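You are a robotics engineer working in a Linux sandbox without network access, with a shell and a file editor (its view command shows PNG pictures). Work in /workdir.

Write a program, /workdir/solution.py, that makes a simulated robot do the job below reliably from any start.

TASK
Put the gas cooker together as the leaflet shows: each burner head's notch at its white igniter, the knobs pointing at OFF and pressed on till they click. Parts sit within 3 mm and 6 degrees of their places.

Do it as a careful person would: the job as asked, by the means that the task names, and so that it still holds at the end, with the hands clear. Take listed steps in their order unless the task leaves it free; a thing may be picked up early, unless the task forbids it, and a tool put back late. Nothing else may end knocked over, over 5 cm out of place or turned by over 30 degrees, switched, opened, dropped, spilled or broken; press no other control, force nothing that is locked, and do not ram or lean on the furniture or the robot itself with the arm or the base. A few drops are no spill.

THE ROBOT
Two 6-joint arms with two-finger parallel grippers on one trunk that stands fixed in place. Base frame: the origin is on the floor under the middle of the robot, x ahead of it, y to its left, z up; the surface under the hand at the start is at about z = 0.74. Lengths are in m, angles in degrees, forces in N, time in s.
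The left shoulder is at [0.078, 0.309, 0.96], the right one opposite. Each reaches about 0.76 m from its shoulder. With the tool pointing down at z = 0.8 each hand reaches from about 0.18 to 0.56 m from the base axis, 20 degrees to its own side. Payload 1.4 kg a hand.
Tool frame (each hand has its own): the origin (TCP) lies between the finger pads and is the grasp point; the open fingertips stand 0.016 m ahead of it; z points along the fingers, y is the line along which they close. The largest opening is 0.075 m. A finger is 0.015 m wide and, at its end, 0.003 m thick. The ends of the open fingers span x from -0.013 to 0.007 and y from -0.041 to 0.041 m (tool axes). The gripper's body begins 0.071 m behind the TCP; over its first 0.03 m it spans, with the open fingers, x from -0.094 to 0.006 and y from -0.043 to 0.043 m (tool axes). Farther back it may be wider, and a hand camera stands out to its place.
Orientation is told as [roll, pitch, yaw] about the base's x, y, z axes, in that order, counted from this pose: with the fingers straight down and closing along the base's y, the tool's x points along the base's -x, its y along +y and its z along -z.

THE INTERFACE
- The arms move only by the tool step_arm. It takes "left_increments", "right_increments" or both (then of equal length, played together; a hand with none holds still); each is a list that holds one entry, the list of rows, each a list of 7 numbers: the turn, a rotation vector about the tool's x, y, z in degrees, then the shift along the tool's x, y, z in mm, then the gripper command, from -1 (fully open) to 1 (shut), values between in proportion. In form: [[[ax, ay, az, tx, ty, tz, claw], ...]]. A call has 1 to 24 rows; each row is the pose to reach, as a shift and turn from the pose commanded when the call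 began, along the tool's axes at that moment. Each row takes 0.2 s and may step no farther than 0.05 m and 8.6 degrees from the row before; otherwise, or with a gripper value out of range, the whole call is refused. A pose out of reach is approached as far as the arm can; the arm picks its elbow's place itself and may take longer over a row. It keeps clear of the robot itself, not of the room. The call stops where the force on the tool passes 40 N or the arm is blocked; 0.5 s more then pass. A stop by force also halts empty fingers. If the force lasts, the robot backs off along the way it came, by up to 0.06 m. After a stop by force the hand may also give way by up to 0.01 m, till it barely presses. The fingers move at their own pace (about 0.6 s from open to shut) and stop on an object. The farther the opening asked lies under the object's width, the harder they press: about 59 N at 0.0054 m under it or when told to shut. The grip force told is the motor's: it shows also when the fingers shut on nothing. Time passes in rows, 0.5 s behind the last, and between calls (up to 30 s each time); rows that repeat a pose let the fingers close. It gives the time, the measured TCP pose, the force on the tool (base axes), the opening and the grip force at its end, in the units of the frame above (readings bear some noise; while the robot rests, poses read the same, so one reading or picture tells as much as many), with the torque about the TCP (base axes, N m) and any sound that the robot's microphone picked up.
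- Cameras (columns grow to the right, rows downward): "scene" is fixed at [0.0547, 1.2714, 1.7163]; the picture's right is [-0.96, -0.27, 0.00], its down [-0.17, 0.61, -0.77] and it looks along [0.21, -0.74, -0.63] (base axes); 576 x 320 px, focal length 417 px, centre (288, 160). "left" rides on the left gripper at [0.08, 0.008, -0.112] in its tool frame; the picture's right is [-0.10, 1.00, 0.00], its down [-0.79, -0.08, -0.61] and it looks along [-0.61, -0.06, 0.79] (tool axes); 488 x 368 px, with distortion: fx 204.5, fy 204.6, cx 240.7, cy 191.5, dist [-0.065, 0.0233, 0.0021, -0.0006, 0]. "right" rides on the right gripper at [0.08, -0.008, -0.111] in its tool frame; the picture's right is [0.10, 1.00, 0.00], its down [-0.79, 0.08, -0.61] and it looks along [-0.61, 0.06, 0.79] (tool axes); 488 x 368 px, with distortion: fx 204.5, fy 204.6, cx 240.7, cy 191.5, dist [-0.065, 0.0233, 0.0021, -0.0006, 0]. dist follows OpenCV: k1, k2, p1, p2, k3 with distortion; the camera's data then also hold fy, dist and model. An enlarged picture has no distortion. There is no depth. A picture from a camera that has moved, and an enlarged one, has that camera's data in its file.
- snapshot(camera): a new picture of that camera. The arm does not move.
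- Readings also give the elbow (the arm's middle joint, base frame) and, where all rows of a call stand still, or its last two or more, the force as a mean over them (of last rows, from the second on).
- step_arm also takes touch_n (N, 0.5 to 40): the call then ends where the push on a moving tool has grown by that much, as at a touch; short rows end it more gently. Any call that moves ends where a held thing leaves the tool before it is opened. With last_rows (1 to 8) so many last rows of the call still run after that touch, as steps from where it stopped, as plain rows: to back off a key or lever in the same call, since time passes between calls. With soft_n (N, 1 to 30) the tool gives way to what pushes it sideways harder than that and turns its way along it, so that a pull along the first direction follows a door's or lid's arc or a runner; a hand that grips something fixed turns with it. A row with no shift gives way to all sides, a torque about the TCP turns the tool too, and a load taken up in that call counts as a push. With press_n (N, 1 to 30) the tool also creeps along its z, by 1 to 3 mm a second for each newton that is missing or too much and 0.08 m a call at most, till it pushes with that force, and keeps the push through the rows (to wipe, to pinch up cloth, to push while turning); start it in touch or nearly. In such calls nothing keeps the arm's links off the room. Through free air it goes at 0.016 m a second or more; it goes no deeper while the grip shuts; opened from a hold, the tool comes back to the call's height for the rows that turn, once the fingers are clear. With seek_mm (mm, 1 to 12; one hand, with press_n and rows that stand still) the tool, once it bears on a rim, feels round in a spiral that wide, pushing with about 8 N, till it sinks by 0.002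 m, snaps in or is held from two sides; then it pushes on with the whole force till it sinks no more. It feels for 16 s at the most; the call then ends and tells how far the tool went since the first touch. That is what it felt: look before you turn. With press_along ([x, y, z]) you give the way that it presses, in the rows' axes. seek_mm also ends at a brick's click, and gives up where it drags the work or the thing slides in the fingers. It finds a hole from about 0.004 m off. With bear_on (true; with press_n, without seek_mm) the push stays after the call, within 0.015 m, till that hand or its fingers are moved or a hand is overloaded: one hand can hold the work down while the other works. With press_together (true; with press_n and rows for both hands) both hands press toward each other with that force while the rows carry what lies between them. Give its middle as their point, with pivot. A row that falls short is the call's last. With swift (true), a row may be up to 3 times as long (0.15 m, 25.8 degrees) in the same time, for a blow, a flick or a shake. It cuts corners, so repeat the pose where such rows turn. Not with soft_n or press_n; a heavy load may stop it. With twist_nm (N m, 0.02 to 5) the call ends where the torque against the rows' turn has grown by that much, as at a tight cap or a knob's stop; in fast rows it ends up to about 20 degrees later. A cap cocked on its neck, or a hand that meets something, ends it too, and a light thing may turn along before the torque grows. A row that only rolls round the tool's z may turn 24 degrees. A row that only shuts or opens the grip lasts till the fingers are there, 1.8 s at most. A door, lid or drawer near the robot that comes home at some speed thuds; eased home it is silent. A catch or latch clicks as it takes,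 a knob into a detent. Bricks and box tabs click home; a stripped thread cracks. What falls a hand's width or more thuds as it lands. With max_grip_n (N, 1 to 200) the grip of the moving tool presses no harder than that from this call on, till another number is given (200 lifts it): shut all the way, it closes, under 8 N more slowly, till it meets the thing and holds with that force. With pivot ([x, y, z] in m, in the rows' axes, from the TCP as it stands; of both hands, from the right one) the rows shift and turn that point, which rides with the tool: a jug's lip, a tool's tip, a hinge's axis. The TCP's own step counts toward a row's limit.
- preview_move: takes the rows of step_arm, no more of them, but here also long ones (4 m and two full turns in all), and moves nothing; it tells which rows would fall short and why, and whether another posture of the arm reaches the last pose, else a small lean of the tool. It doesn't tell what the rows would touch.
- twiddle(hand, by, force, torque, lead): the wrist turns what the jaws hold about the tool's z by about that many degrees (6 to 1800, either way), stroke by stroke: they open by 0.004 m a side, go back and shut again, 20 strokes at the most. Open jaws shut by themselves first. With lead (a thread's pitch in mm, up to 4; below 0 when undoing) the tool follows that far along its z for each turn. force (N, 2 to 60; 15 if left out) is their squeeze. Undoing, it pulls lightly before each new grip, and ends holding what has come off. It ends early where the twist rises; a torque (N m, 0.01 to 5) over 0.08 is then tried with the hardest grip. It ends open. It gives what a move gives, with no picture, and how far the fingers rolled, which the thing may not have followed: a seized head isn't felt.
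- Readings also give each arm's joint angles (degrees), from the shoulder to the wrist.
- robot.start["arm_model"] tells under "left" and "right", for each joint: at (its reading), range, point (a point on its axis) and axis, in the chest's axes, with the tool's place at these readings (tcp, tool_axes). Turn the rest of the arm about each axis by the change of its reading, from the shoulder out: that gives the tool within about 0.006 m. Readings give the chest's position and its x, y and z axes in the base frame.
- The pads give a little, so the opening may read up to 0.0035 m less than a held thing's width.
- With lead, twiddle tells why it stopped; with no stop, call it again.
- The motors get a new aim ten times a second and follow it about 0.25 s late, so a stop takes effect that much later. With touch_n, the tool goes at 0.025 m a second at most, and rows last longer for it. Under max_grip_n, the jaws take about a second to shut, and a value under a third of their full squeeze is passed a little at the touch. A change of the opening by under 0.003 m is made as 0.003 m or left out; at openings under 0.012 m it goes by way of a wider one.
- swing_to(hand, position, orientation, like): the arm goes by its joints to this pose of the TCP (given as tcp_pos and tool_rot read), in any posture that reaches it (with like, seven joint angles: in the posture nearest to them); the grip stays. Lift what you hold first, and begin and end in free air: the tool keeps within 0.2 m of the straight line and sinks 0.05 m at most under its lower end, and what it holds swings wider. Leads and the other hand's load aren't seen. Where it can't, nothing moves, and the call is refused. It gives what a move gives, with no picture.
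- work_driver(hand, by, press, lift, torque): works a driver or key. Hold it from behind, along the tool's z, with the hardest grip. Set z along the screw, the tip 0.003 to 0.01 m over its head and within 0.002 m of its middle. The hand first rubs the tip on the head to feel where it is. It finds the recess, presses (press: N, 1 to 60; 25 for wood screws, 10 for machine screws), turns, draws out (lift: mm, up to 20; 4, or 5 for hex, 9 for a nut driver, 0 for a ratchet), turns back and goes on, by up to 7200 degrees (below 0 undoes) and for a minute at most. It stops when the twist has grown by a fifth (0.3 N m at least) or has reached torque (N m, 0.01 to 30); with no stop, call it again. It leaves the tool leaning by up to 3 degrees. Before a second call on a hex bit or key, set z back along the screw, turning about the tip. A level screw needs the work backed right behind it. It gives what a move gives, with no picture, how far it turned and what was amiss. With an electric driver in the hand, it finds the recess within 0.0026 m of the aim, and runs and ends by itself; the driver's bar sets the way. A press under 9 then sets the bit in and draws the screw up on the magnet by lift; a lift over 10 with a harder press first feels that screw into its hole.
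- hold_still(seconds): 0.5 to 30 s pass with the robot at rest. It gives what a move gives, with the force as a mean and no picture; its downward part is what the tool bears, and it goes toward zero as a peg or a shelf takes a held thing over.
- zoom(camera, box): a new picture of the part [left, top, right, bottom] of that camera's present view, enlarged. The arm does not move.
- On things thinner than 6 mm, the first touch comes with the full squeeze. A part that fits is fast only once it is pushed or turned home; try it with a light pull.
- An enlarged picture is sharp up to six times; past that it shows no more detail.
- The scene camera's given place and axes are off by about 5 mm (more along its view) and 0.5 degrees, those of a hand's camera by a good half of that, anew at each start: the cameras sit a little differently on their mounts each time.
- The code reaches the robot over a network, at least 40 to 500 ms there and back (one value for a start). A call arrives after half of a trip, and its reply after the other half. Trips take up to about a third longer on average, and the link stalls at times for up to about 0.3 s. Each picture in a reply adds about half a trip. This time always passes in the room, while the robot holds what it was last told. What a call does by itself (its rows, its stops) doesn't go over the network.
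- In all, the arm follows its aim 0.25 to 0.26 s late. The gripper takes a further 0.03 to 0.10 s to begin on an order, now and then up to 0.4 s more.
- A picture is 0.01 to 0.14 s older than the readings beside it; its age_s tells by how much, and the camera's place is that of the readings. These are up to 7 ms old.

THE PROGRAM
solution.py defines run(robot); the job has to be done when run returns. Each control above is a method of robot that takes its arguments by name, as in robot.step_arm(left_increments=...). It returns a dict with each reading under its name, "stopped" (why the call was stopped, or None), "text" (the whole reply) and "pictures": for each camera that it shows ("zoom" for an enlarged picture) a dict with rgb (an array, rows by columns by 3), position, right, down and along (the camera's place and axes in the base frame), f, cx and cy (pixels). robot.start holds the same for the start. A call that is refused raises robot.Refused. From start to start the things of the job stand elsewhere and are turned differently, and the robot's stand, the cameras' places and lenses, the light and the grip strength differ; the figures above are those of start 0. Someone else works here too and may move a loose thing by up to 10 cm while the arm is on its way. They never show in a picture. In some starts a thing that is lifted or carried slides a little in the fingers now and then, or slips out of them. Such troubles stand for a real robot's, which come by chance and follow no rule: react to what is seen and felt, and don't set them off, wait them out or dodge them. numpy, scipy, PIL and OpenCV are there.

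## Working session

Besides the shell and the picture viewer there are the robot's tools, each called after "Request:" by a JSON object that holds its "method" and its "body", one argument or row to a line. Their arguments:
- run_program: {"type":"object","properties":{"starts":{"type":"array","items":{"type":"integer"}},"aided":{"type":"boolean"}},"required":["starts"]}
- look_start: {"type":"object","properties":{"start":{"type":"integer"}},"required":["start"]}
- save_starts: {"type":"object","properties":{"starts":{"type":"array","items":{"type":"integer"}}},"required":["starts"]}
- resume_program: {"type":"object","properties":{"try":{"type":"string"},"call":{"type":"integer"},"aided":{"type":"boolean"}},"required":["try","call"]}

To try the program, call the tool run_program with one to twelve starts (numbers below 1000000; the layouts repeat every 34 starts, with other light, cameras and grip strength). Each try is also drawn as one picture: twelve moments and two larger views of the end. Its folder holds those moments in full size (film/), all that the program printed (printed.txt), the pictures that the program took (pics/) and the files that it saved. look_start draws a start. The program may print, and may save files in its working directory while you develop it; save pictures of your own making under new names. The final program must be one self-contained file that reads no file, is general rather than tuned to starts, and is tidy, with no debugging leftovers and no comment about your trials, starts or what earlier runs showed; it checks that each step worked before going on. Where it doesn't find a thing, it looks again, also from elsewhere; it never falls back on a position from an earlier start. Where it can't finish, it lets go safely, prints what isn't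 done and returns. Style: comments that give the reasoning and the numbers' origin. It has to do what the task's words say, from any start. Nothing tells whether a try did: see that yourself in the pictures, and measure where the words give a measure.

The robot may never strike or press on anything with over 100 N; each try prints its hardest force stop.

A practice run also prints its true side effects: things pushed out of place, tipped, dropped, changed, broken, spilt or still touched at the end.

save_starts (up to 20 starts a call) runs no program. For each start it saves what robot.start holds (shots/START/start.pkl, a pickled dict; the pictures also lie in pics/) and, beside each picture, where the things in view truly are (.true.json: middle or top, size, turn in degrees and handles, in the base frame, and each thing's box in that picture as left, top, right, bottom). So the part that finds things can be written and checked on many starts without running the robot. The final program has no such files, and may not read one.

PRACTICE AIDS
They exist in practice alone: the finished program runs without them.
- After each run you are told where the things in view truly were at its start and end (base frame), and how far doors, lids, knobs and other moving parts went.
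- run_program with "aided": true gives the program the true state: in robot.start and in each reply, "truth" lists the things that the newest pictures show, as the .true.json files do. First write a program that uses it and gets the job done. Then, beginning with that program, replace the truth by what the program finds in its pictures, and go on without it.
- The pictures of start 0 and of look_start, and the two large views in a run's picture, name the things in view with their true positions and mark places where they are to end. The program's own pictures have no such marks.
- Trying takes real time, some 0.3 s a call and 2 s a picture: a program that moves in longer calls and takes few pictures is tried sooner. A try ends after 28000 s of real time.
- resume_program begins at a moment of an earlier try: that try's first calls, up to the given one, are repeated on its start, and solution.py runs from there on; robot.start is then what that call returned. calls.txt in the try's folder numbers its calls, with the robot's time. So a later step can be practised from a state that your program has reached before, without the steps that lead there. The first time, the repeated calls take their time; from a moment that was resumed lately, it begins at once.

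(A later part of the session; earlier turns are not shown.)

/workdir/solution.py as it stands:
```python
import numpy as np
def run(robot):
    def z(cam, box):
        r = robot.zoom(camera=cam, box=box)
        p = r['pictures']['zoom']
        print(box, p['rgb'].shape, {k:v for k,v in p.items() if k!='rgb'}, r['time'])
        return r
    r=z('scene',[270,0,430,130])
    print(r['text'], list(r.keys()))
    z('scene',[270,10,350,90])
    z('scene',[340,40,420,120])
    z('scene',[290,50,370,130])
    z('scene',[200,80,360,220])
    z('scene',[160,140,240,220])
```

```bash
cd /workdir; sed -i "s/, r\['time'\])/)/" solution.py; cat shots/12/pics/000_scene.true.json | python3 -c "
import json,sys
for t in json.load(sys.stdin)['things']: print(t)"; ls -R runs
```

```text
{'name': 'gas cooker', 'centre': [0.425, 0.282, 0.786], 'size': [0.422, 0.25, 0.093], 'yaw': 88.0, 'tilt': 0, 'foot_top_z': [0.74, 0.833], 'box': [186, 89, 304, 188]}
{'name': 'burner tray', 'centre': [0.26, 0.655, 0.747], 'size': [0.136, 0.136, 0.014], 'yaw': 16.0, 'tilt': 0, 'foot_top_z': [0.74, 0.754], 'box': [220, 222, 272, 270]}
{'name': 'large burner head', 'centre': [0.226, 0.023, 0.753], 'size': [0.057, 0.057, 0.026], 'yaw': -3.0, 'tilt': 0, 'foot_top_z': [0.74, 0.766], 'box': [317, 101, 332, 113]}
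{'name': 'brass flame ring', 'centre': [0.209, 0.116, 0.747], 'size': [0.058, 0.058, 0.015], 'yaw': -88.0, 'tilt': 0, 'foot_top_z': [0.74, 0.755], 'box': [314, 119, 329, 131]}
{'name': 'large burner cap', 'centre': [0.23, 0.402, 0.747], 'size': [0.059, 0.059, 0.014], 'yaw': -96.0, 'tilt': 0, 'foot_top_z': [0.74, 0.754], 'box': [281, 172, 300, 187]}
{'name': 'pan support', 'centre': [0.44, 0.61, 0.77], 'size': [0.146, 0.146, 0.06], 'yaw': -175.0, 'tilt': 0, 'foot_top_z': [0.74, 0.8], 'box': [163, 182, 222, 237]}
{'name': 'burner tray', 'centre': [0.312, -0.182, 0.747], 'size': [0.136, 0.136, 0.014], 'yaw': -115.0, 'tilt': 0, 'foot_top_z': [0.74, 0.754], 'box': [303, 69, 334, 87]}
{'name': 'small burner head', 'centre': [0.214, 0.518, 0.753], 'size': [0.045, 0.045, 0.026], 'yaw': -57.0, 'tilt': 0, 'foot_top_z': [0.74, 0.766], 'box': [273, 200, 290, 216]}
{'name': 'small burner cap', 'centre': [0.23, 0.185, 0.747], 'size': [0.047, 0.047, 0.014], 'yaw': -88.0, 'tilt': 0, 'foot_top_z': [0.74, 0.754], 'box': [304, 131, 318, 141]}
{'name': 'pan support', 'centre': [0.563, -0.062, 0.77], 'size': [0.146, 0.146, 0.06], 'yaw': -3.0, 'tilt': 0, 'foot_top_z': [0.74, 0.8], 'box': [235, 64, 271, 92]}
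{'name': 'control knob', 'centre': [0.215, 0.25, 0.75], 'size': [0.036, 0.034, 0.021], 'yaw': -116.0, 'tilt': 0, 'foot_top_z': [0.74, 0.761], 'box': [304, 143, 315, 154]}
{'name': 'control knob', 'centre': [0.244, 0.324, 0.75], 'size': [0.036, 0.034, 0.021], 'yaw': -50.0, 'tilt': 0, 'foot_top_z': [0.74, 0.761], 'box': [289, 157, 300, 167]}
{'name': 'cooker leaflet', 'centre': [0.707, 0.246, 0.873], 'size': [0.42, 0.193, 0.265], 'yaw': -87.0, 'tilt': 0, 'foot_top_z': [0.74, 1.005], 'box': [108, 25, 232, 162]}
runs:
003_start2

runs/003_start2:
calls.txt
film
film.png
pics
printed.txt
solution.py

runs/003_start2/film:
00_0s.png
01_0s.png
02_0s.png
03_0s.png
04_0s.png
05_0s.png
06_0s.png
07_0s.png
08_0s.png
09_0s.png
10_0s.png
11_0s.png

runs/003_start2/pics:
000_left.json
000_left.png
000_right.json
000_right.png
000_scene.json
000_scene.png
001_zoom.json
001_zoom.png
```

Request:
{"method": "run_program", "body": {
  "starts": [2]
}}

```text
start 2: the program ran to its end; ended at 1 s after 6 calls; force stops 0; side effects: none; picture: runs/004_start2/film.png
truly, at the start (base frame, m): gas cooker middle [0.559, 0.215, 0.786], turned -91.0 degrees; burner tray middle [0.386, 0.592, 0.747], turned 164.0 degrees; large burner head middle [0.31, -0.032, 0.753], turned 10.0 degrees; brass flame ring middle [0.325, 0.053, 0.747], turned 177.0 degrees; large burner cap middle [0.366, 0.431, 0.747], turned 173.0 degrees; pan support middle [0.596, 0.623, 0.77], turned 95.0 degrees; burner tray middle [0.449, -0.191, 0.747], turned -144.0 degrees; small burner head middle [0.335, 0.324, 0.753], turned 102.0 degrees; small burner cap middle [0.354, 0.132, 0.747], turned -100.0 degrees; pan support middle [0.674, -0.151, 0.77], turned 50.0 degrees; control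 knob middle [0.348, 0.202, 0.75], turned 95.0 degrees; control knob middle [0.374, 0.259, 0.75], turned 179.0 degrees
truly, at the end (base frame, m): gas cooker middle [0.559, 0.215, 0.786], turned -91.0 degrees; burner tray middle [0.386, 0.592, 0.747], turned 164.0 degrees; large burner head middle [0.31, -0.032, 0.753], turned 10.0 degrees; brass flame ring middle [0.325, 0.053, 0.747], turned 177.0 degrees; large burner cap middle [0.366, 0.431, 0.747], turned 173.0 degrees; pan support middle [0.596, 0.623, 0.77], turned 95.0 degrees; burner tray middle [0.449, -0.191, 0.747], turned -144.0 degrees; small burner head middle [0.335, 0.324, 0.753], turned 102.0 degrees; small burner cap middle [0.354, 0.132, 0.747], turned -100.0 degrees; pan support middle [0.674, -0.151, 0.77], turned 50.0 degrees; control knob middle [0.348, 0.202, 0.75], turned 95.0 degrees; control knob middle [0.374, 0.259, 0.75], turned 179.0 degrees
[270, 0, 430, 130] (320, 576, 3) {'position': array([ 0.0632, -0.2962,  1.7748]), 'right': array([ 0.6975, -0.7166,  0.    ]), 'down': array([-0.5941, -0.5782, -0.5592]), 'along': array([ 0.4007,  0.39  , -0.8291]), 'f': 1076.3, 'cx': 135.4, 'cy': 393.8, 'age_s': 0.107}
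2.46 times; it has an f, cx and cy of its own ['stopped', 'text', '2.46 times; it has an f, cx and cy of its own', 'pictures']
[270, 10, 350, 90] (320, 576, 3) {'position': array([ 0.0632, -0.2962,  1.7748]), 'right': array([ 0.6975, -0.7166,  0.    ]), 'down': array([-0.5941, -0.5782, -0.5592]), 'along': array([ 0.4007,  0.39  , -0.8291]), 'f': 1749.0, 'cx': 200.0, 'cy': 600.0, 'age_s': 0.061}
[340, 40, 420, 120] (320, 576, 3) {'position': array([ 0.0632, -0.2962,  1.7748]), 'right': array([ 0.6975, -0.7166,  0.    ]), 'down': array([-0.5941, -0.5782, -0.5592]), 'along': array([ 0.4007,  0.39  , -0.8291]), 'f': 1749.0, 'cx': -80.0, 'cy': 480.0, 'age_s': 0.071}
[290, 50, 370, 130] (320, 576, 3) {'position': array([ 0.0632, -0.2962,  1.7748]), 'right': array([ 0.6975, -0.7166,  0.    ]), 'down': array([-0.5941, -0.5782, -0.5592]), 'along': array([ 0.4007,  0.39  , -0.8291]), 'f': 1749.0, 'cx': 120.0, 'cy': 440.0, 'age_s': 0.081}
[200, 80, 360, 220] (320, 576, 3) {'position': array([ 0.0632, -0.2962,  1.7748]), 'right': array([ 0.6975, -0.7166,  0.    ]), 'down': array([-0.5941, -0.5782, -0.5592]), 'along': array([ 0.4007,  0.39  , -0.8291]), 'f': 999.5, 'cx': 306.3, 'cy': 182.9, 'age_s': 0.092}
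[160, 140, 240, 220] (320, 576, 3) {'position': array([ 0.0632, -0.2962,  1.7748]), 'right': array([ 0.6975, -0.7166,  0.    ]), 'down': array([-0.5941, -0.5782, -0.5592]), 'along': array([ 0.4007,  0.39  , -0.8291]), 'f': 1749.0, 'cx': 640.0, 'cy': 80.0, 'age_s': 0.055}
```

View /workdir/tmp/m.png

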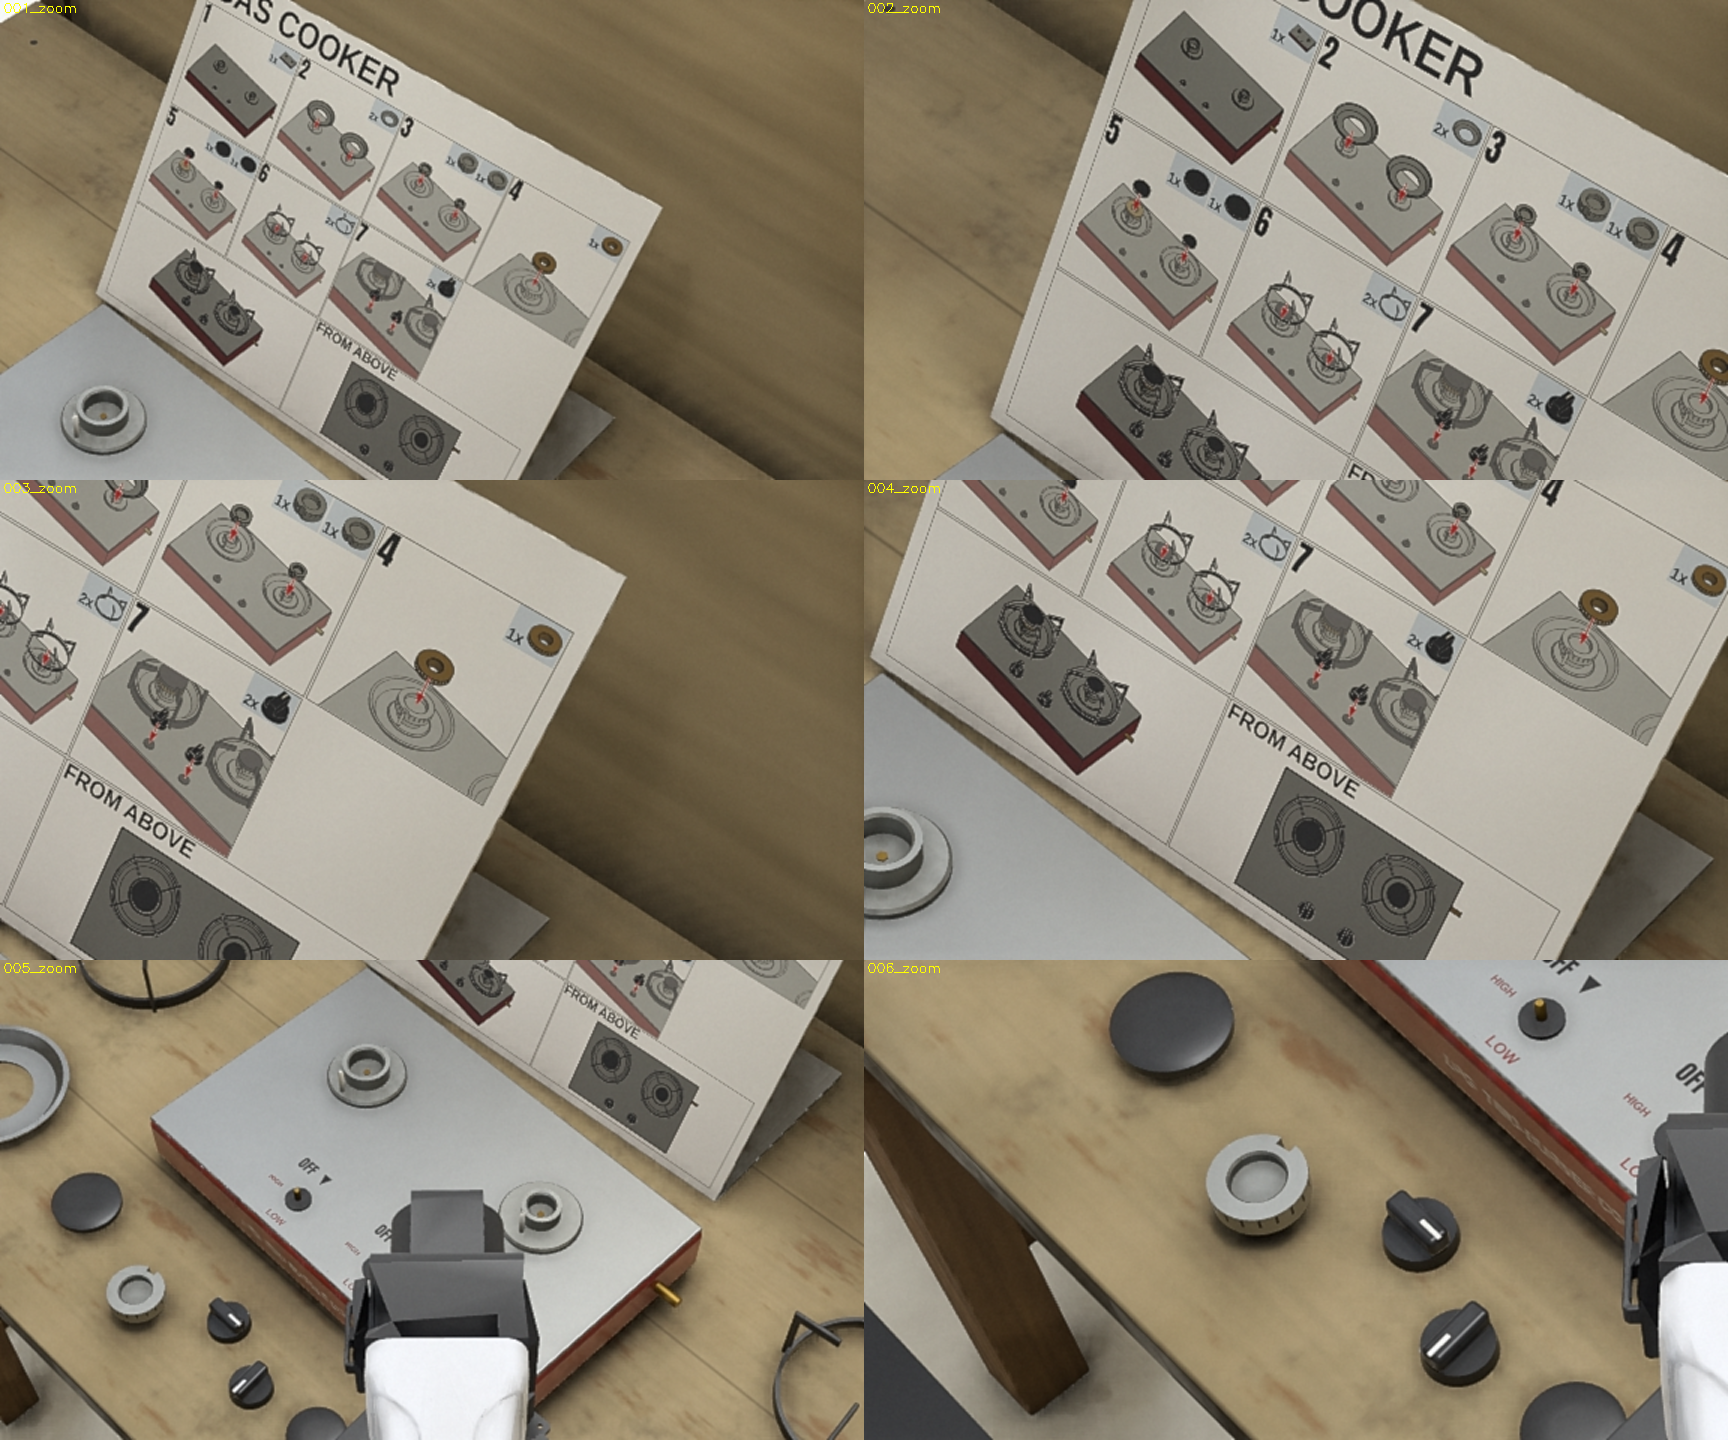

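View /workdir/runs/004_start2/film.png

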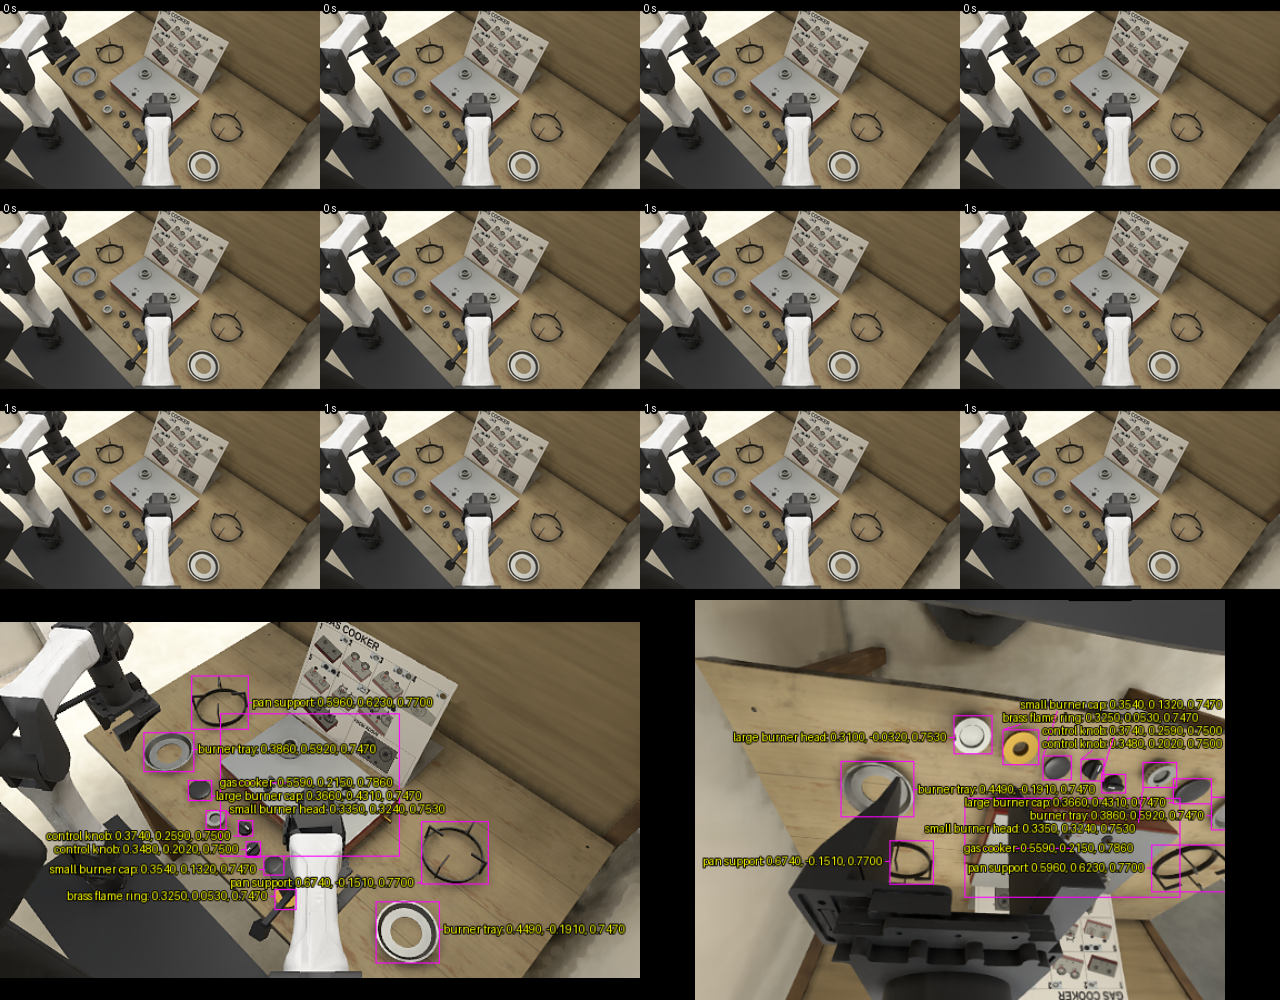

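```bash
cd /workdir; cat > tmp/k.py <<'EOF'
import pickle, numpy as np, json
from scipy.spatial.transform import Rotation as Rot
np.set_printoptions(precision=4,suppress=True,linewidth=200)
def zero(am):
    q=np.radians(am['at']); P=np.array(am['point']);A=np.array(am['axis'],float)
    tcp=np.array(am['tcp']);R=np.array(am['tool_axes']).T
    for i in range(7):
        if np.linalg.norm(A[i])<.5: continue
        a=A[i]/np.linalg.norm(A[i]); r=Rot.from_rotvec(-a*q[i]).as_matrix(); p=P[i].copy()
        for j in range(i+1,7):
            P[j]=p+r@(P[j]-p);A[j]=r@A[j]
        tcp=p+r@(tcp-p);R=r@R
    return P,A,tcp,R
for s in [0,1,2,5]:
    d=pickle.load(open(f'shots/{s}/start.pkl','rb'))
    print(s,d['chest position'],d['chest axes'])
    for h in ['left','right']:
        P,A,t,R=zero(d['arm_model'][h]); print(h,d['arm_model'][h]['at'])
        if s<2: print(np.hstack([P,A]));print(t);print(R)
for s in range(34):
    d=pickle.load(open(f'shots/{s}/start.pkl','rb'))
    print(s,d['chest position'],d['chest axes'][0],d['left_tcp_pos'],d['left_tool_rot'],d['right_tcp_pos'],d['right_tool_rot'],d['arm_model']['left']['point'][0], d['pictures']['left']['f'], d['pictures']['left']['cx'],d['pictures']['left']['dist'],d['pictures']['left']['rgb'].shape)
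EOF
python3 tmp/k.py
```

```text
0 [-0.0001, 0.0, 0.96] [[1.0, 0.0004, 0.0], [-0.0004, 1.0, 0.0], [0.0, 0.0, 1.0]]
left [-25.94, 5.76, 0.0, 97.39, 76.75, 90.75, -25.66]
[[ 0.06    0.3    -0.0409  0.      0.     -1.    ]
 [ 0.08    0.2999  0.      0.      1.      0.    ]
 [ 0.08    0.2999  0.      0.      0.      0.    ]
 [ 0.08    0.3     0.264   0.      1.      0.    ]
 [ 0.02    0.3     0.509   0.      1.     -0.    ]
 [-0.0196  0.3     0.5831 -1.      0.     -0.0001]
 [ 0.0199  0.2648  0.5831 -0.      1.     -0.0001]]
[0.0639 0.1337 0.5831]
[[ 1.     -0.0001  0.    ]
 [-0.      0.0001 -1.    ]
 [ 0.      1.      0.0001]]
right [27.62, 9.33, 0.0, 92.55, 77.4, 89.29, 27.38]
[[ 0.06   -0.3    -0.0409  0.      0.      1.    ]
 [ 0.08   -0.3     0.     -0.0001  1.      0.    ]
 [ 0.08   -0.3     0.      0.      0.      0.    ]
 [ 0.08   -0.3     0.264  -0.0001  1.     -0.    ]
 [ 0.0199 -0.3     0.509  -0.0001  1.     -0.    ]
 [-0.0196 -0.3     0.583   1.      0.0001  0.    ]
 [ 0.0199 -0.2647  0.5831 -0.0002  1.      0.0001]]
[ 0.0639 -0.1337  0.5831]
[[ 1.      0.0002 -0.0002]
 [ 0.0001  0.0001  1.    ]
 [ 0.0002 -1.      0.0001]]
1 [0.0, 0.0001, 0.96] [[1.0, 0.0, 0.0], [0.0, 1.0, 0.0], [0.0, 0.0, 1.0]]
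left [26.93, 8.5, 0.0, 93.58, 77.15, 90.01, 26.85]
[[ 0.06    0.3    -0.0409  0.      0.     -1.    ]
 [ 0.08    0.2999 -0.     -0.      1.      0.    ]
 [ 0.08    0.2999 -0.      0.      0.      0.    ]
 [ 0.08    0.3     0.264  -0.      1.     -0.    ]
 [ 0.02    0.3     0.509  -0.      1.      0.    ]
 [-0.0196  0.3     0.5829 -1.     -0.0001 -0.0001]
 [ 0.02    0.2646  0.583  -0.0001  1.      0.    ]]
[0.064  0.1336 0.583 ]
[[ 1.     -0.0001  0.0001]
 [ 0.0001 -0.0001 -1.    ]
 [ 0.0001  1.     -0.    ]]
right [32.46, 18.07, 0.0, 81.58, 79.56, 89.99, 32.21]
[[ 0.06   -0.3    -0.0409  0.      0.      1.    ]
 [ 0.0801 -0.3     0.      0.      1.      0.    ]
 [ 0.0801 -0.3     0.      0.      0.      0.    ]
 [ 0.0799 -0.2999  0.264   0.      1.     -0.    ]
 [ 0.0199 -0.3     0.509   0.      1.      0.    ]
 [-0.0196 -0.2999  0.583   1.     -0.0001  0.    ]
 [ 0.0199 -0.2647  0.5831  0.0002  1.      0.    ]]
[ 0.0639 -0.1337  0.5831]
[[ 1.      0.0001  0.0002]
 [-0.0001 -0.      1.    ]
 [ 0.0001 -1.      0.    ]]
2 [0.0001, -0.0, 0.96] [[1.0, 0.0004, 0.0], [-0.0004, 1.0, 0.0], [0.0, 0.0, 1.0]]
left [-36.42, 5.34, 0.0, 91.43, 82.8, 90.5, -35.98]
right [42.82, 14.19, 0.0, 86.68, 78.35, 89.48, 42.53]
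5 [0.0002, 0.0001, 0.9601] [[1.0, 0.0004, 0.0], [-0.0004, 1.0, 0.0], [0.0, 0.0, 1.0]]
left [41.75, 11.96, 0.0, 89.14, 78.32, 89.94, 41.62]
right [29.54, 12.69, 0.0, 88.28, 78.23, 89.36, 29.19]
0 [-0.0001, 0.0, 0.96] [1.0, 0.0004, 0.0] [0.2839, 0.4327, 0.9851] [0.7, 0.2, 0.3] [0.2969, -0.1508, 0.9884] [1.0, -0.3, 0.3] [0.06, 0.3, -0.0409] 204.5 240.7 [-0.065   0.0233  0.0021 -0.0006  0.    ] (368, 488, 3)
1 [0.0, 0.0001, 0.96] [1.0, 0.0, 0.0] [0.2962, 0.1578, 0.9878] [-0.3, -0.7, -0.1] [0.317, -0.1086, 0.9884] [0.4, -0.7, 0.3] [0.06, 0.3, -0.0409] 204.5 240.7 [-0.065   0.0233  0.0021 -0.0006  0.    ] (368, 488, 3)
2 [0.0001, -0.0, 0.96] [1.0, 0.0004, 0.0] [0.2538, 0.477, 1.0132] [0.7, -0.1, 0.5] [0.2642, -0.0678, 0.9883] [0.9, -0.2, 0.3] [0.06, 0.3, -0.0409] 204.5 240.7 [-0.065   0.0233  0.0021 -0.0006  0.    ] (368, 488, 3)
3 [0.0001, -0.0001, 0.9599] [1.0, 0.0, 0.0] [0.2899, 0.4146, 0.986] [0.7, 1.2, 0.2] [0.3204, -0.2308, 1.0259] [0.8, -0.6, 0.1] [0.06, 0.3, -0.0409] 204.5 240.7 [-0.065   0.0233  0.0021 -0.0006  0.    ] (368, 488, 3)
4 [-0.0002, 0.0001, 0.9601] [1.0, 0.0, 0.0] [0.2309, 0.4959, 1.0276] [0.3, -0.2, 0.3] [0.2592, -0.0831, 0.9895] [1.1, -0.1, 0.3] [0.06, 0.3, -0.0409] 204.5 240.7 [-0.065   0.0233  0.0021 -0.0006  0.    ] (368, 488, 3)
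5 [0.0002, 0.0001, 0.9601] [1.0, 0.0004, 0.0] [0.2614, 0.0809, 0.9894] [-0.4, -0.4, -0.1] [0.3052, -0.1343, 0.9893] [0.9, -0.4, 0.4] [0.06, 0.3, -0.0409] 204.5 240.7 [-0.065   0.0233  0.0021 -0.0006  0.    ] (368, 488, 3)
6 [0.0001, -0.0, 0.9601] [1.0, 0.0, 0.0] [0.2502, 0.4737, 1.0224] [1.1, 0.5, 0.2] [0.2633, -0.0789, 0.9888] [0.0, -0.7, 0.2] [0.06, 0.3, -0.0409] 204.5 240.7 [-0.065   0.0233  0.0021 -0.0006  0.    ] (368, 488, 3)
7 [-0.0001, -0.0001, 0.96] [1.0, 0.0, 0.0] [0.261, 0.466, 0.9864] [0.4, 0.0, 0.3] [0.3163, -0.1043, 0.9883] [0.9, -0.1, 0.2] [0.06, 0.3, -0.0409] 204.5 240.7 [-0.065   0.0233  0.0021 -0.0006  0.    ] (368, 488, 3)
8 [0.0001, -0.0001, 0.96] [1.0, 0.0, 0.0] [0.2842, 0.4274, 0.9857] [0.2, 0.5, 0.2] [0.3136, -0.2385, 0.9885] [0.7, -0.1, 0.0] [0.06, 0.3, -0.0409] 204.5 240.7 [-0.065   0.0233  0.0021 -0.0006  0.    ] (368, 488, 3)
9 [0.0001, -0.0, 0.9601] [1.0, 0.0, 0.0] [0.2866, 0.4273, 0.9868] [-0.1, 0.9, 0.2] [0.3353, -0.2097, 0.988] [0.7, -0.5, 0.1] [0.06, 0.3, -0.0409] 204.5 240.7 [-0.065   0.0233  0.0021 -0.0006  0.    ] (368, 488, 3)
10 [-0.0001, 0.0, 0.9602] [1.0, 0.0, 0.0] [0.2883, 0.4194, 0.9854] [-0.1, 0.4, 0.2] [0.2931, -0.1601, 1.012] [0.9, -0.4, 0.1] [0.06, 0.3, -0.0409] 204.5 240.7 [-0.065   0.0233  0.0021 -0.0006  0.    ] (368, 488, 3)
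11 [0.0001, -0.0001, 0.96] [1.0, 0.0, 0.0] [0.3147, 0.111, 0.9896] [-0.7, -0.3, -0.2] [0.3156, -0.106, 0.9893] [1.1, -0.2, 0.2] [0.06, 0.3, -0.0409] 204.5 240.7 [-0.065   0.0233  0.0021 -0.0006  0.    ] (368, 488, 3)
12 [-0.0002, 0.0001, 0.9599] [1.0, 0.0, 0.0] [0.3083, 0.2508, 1.016] [0.5, -0.6, -0.1] [0.2628, -0.0764, 0.989] [0.5, -0.5, 0.2] [0.06, 0.3, -0.0409] 204.5 240.7 [-0.065   0.0233  0.0021 -0.0006  0.    ] (368, 488, 3)
13 [0.0001, -0.0, 0.9599] [1.0, 0.0, 0.0] [0.2497, 0.4799, 0.9872] [0.6, -0.2, 0.4] [0.3146, -0.1109, 0.9897] [1.0, -0.3, 0.2] [0.06, 0.3, -0.0409] 204.5 240.7 [-0.065   0.0233  0.0021 -0.0006  0.    ] (368, 488, 3)
14 [0.0001, 0.0001, 0.9599] [1.0, 0.0, 0.0] [0.2775, 0.44, 0.9853] [0.6, 0.4, 0.4] [0.3346, -0.2101, 0.9883] [0.7, -0.5, 0.1] [0.06, 0.3, -0.0409] 204.5 240.7 [-0.065   0.0233  0.0021 -0.0006  0.    ] (368, 488, 3)
15 [-0.0001, -0.0002, 0.96] [1.0, 0.0, 0.0] [0.238, 0.4898, 0.9873] [0.7, 0.2, 0.1] [0.259, -0.0841, 0.9896] [0.8, -0.2, 0.3] [0.06, 0.3, -0.0409] 204.5 240.7 [-0.065   0.0233  0.0021 -0.0006  0.    ] (368, 488, 3)
16 [0.0003, 0.0, 0.96] [1.0, 0.0004, 0.0] [0.2776, 0.4389, 0.9877] [0.4, 0.2, 0.5] [0.3017, -0.1414, 0.9894] [0.9, -0.2, 0.2] [0.06, 0.3, -0.0409] 204.5 240.7 [-0.065   0.0233  0.0021 -0.0006  0.    ] (368, 488, 3)
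17 [-0.0001, -0.0001, 0.96] [1.0, 0.0004, 0.0] [0.2493, 0.4767, 0.9864] [0.7, 0.8, 0.2] [0.3137, -0.1217, 0.9892] [-0.1, -1.0, 0.3] [0.06, 0.3, -0.0409] 204.5 240.7 [-0.065   0.0233  0.0021 -0.0006  0.    ] (368, 488, 3)
18 [0.0, -0.0, 0.9599] [1.0, 0.0004, 0.0] [0.2706, 0.4459, 0.9864] [0.9, 0.9, 0.3] [0.3112, -0.1245, 0.9889] [0.6, -0.9, 0.3] [0.06, 0.3, -0.0409] 204.5 240.7 [-0.065   0.0233  0.0021 -0.0006  0.    ] (368, 488, 3)
19 [-0.0001, 0.0, 0.9599] [1.0, 0.0004, 0.0] [0.2742, 0.4478, 0.9889] [0.1, 0.6, 0.1] [0.2874, -0.1704, 0.9886] [0.8, -0.4, 0.1] [0.06, 0.3, -0.0409] 204.5 240.7 [-0.065   0.0233  0.0021 -0.0006  0.    ] (368, 488, 3)
20 [-0.0, -0.0, 0.96] [1.0, 0.0, 0.0] [0.293, 0.1602, 0.988] [-0.9, -0.3, -0.1] [0.3051, -0.1343, 1.0196] [1.0, -0.4, 0.2] [0.06, 0.3, -0.0409] 204.5 240.7 [-0.065   0.0233  0.0021 -0.0006  0.    ] (368, 488, 3)
21 [-0.0, 0.0001, 0.96] [1.0, 0.0, 0.0] [0.2451, 0.4817, 0.9857] [0.4, 0.4, 0.2] [0.3173, -0.105, 0.9885] [1.1, -0.5, 0.1] [0.06, 0.3, -0.0409] 204.5 240.7 [-0.065   0.0233  0.0021 -0.0006  0.    ] (368, 488, 3)
22 [0.0, -0.0001, 0.96] [1.0, 0.0, 0.0] [0.2885, 0.171, 0.9879] [0.5, -0.5, -0.2] [0.2682, -0.0522, 0.989] [-0.5, -0.2, 0.2] [0.06, 0.3, -0.0409] 204.5 240.7 [-0.065   0.0233  0.0021 -0.0006  0.    ] (368, 488, 3)
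23 [0.0001, -0.0, 0.9601] [1.0, 0.0004, 0.0] [0.2745, 0.0269, 0.9886] [-0.1, -1.0, -0.3] [0.3123, -0.2408, 0.9878] [0.6, -0.2, 0.1] [0.06, 0.3, -0.0409] 204.5 240.7 [-0.065   0.0233  0.0021 -0.0006  0.    ] (368, 488, 3)
24 [-0.0001, -0.0, 0.9599] [1.0, 0.0004, 0.0] [0.3211, 0.2317, 0.9873] [-0.3, -0.7, -0.1] [0.269, -0.0455, 0.9889] [1.0, -0.2, 0.3] [0.06, 0.3, -0.0409] 204.5 240.7 [-0.065   0.0233  0.0021 -0.0006  0.    ] (368, 488, 3)
25 [0.0002, 0.0002, 0.9601] [1.0, 0.0, 0.0] [0.2669, 0.4535, 0.9874] [0.7, 0.4, 0.0] [0.312, -0.1136, 0.989] [0.6, 0.2, 0.3] [0.06, 0.3, -0.0409] 204.5 240.7 [-0.065   0.0233  0.0021 -0.0006  0.    ] (368, 488, 3)
26 [-0.0001, -0.0001, 0.9601] [1.0, 0.0004, 0.0] [0.2657, 0.4581, 1.0282] [1.0, 0.2, 0.4] [0.3071, -0.1321, 0.9882] [0.8, -0.4, 0.2] [0.06, 0.3, -0.0409] 204.5 240.7 [-0.065   0.0233  0.0021 -0.0006  0.    ] (368, 488, 3)
27 [0.0, -0.0001, 0.96] [1.0, 0.0, 0.0] [0.2855, 0.1771, 1.0123] [0.2, -0.6, -0.3] [0.3177, -0.1054, 0.9876] [0.1, -0.6, 0.4] [0.06, 0.3, -0.0409] 204.5 240.7 [-0.065   0.0233  0.0021 -0.0006  0.    ] (368, 488, 3)
28 [0.0001, -0.0002, 0.9599] [1.0, 0.0, 0.0] [0.3032, 0.1427, 0.9886] [0.0, -0.4, -0.3] [0.3071, -0.1194, 0.9893] [0.1, 1.1, 0.2] [0.06, 0.3, -0.0409] 204.5 240.7 [-0.065   0.0233  0.0021 -0.0006  0.    ] (368, 488, 3)
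29 [-0.0001, 0.0, 0.96] [1.0, 0.0, 0.0] [0.2658, 0.0716, 1.018] [0.2, -0.8, -0.3] [0.3057, -0.1313, 1.009] [0.8, 0.0, 0.4] [0.06, 0.3, -0.0409] 204.5 240.7 [-0.065   0.0233  0.0021 -0.0006  0.    ] (368, 488, 3)
30 [0.0, 0.0, 0.96] [1.0, 0.0004, 0.0] [0.2734, 0.4454, 0.9836] [1.1, 0.6, 0.4] [0.2522, -0.1039, 1.0212] [0.9, -0.3, 0.1] [0.06, 0.3, -0.0409] 204.5 240.7 [-0.065   0.0233  0.0021 -0.0006  0.    ] (368, 488, 3)
31 [0.0001, 0.0, 0.9601] [1.0, 0.0004, 0.0] [0.274, 0.4466, 0.9857] [1.0, 0.3, 0.2] [0.2903, -0.164, 1.0259] [0.7, 0.0, 0.1] [0.06, 0.3, -0.0409] 204.5 240.7 [-0.065   0.0233  0.0021 -0.0006  0.    ] (368, 488, 3)
32 [-0.0001, 0.0001, 0.96] [1.0, 0.0004, 0.0] [0.3121, 0.1251, 0.9879] [0.1, -0.7, 0.0] [0.287, -0.1716, 0.9883] [1.0, -0.6, 0.0] [0.06, 0.3, -0.0409] 204.5 240.7 [-0.065   0.0233  0.0021 -0.0006  0.    ] (368, 488, 3)
33 [-0.0001, 0.0, 0.9601] [1.0, 0.0, 0.0] [0.2682, 0.4593, 1.0186] [1.0, 0.6, 0.3] [0.3129, -0.1138, 0.9884] [0.9, 0.0, 0.1] [0.06, 0.3, -0.0409] 204.5 240.7 [-0.065   0.0233  0.0021 -0.0006  0.    ] (368, 488, 3)
```

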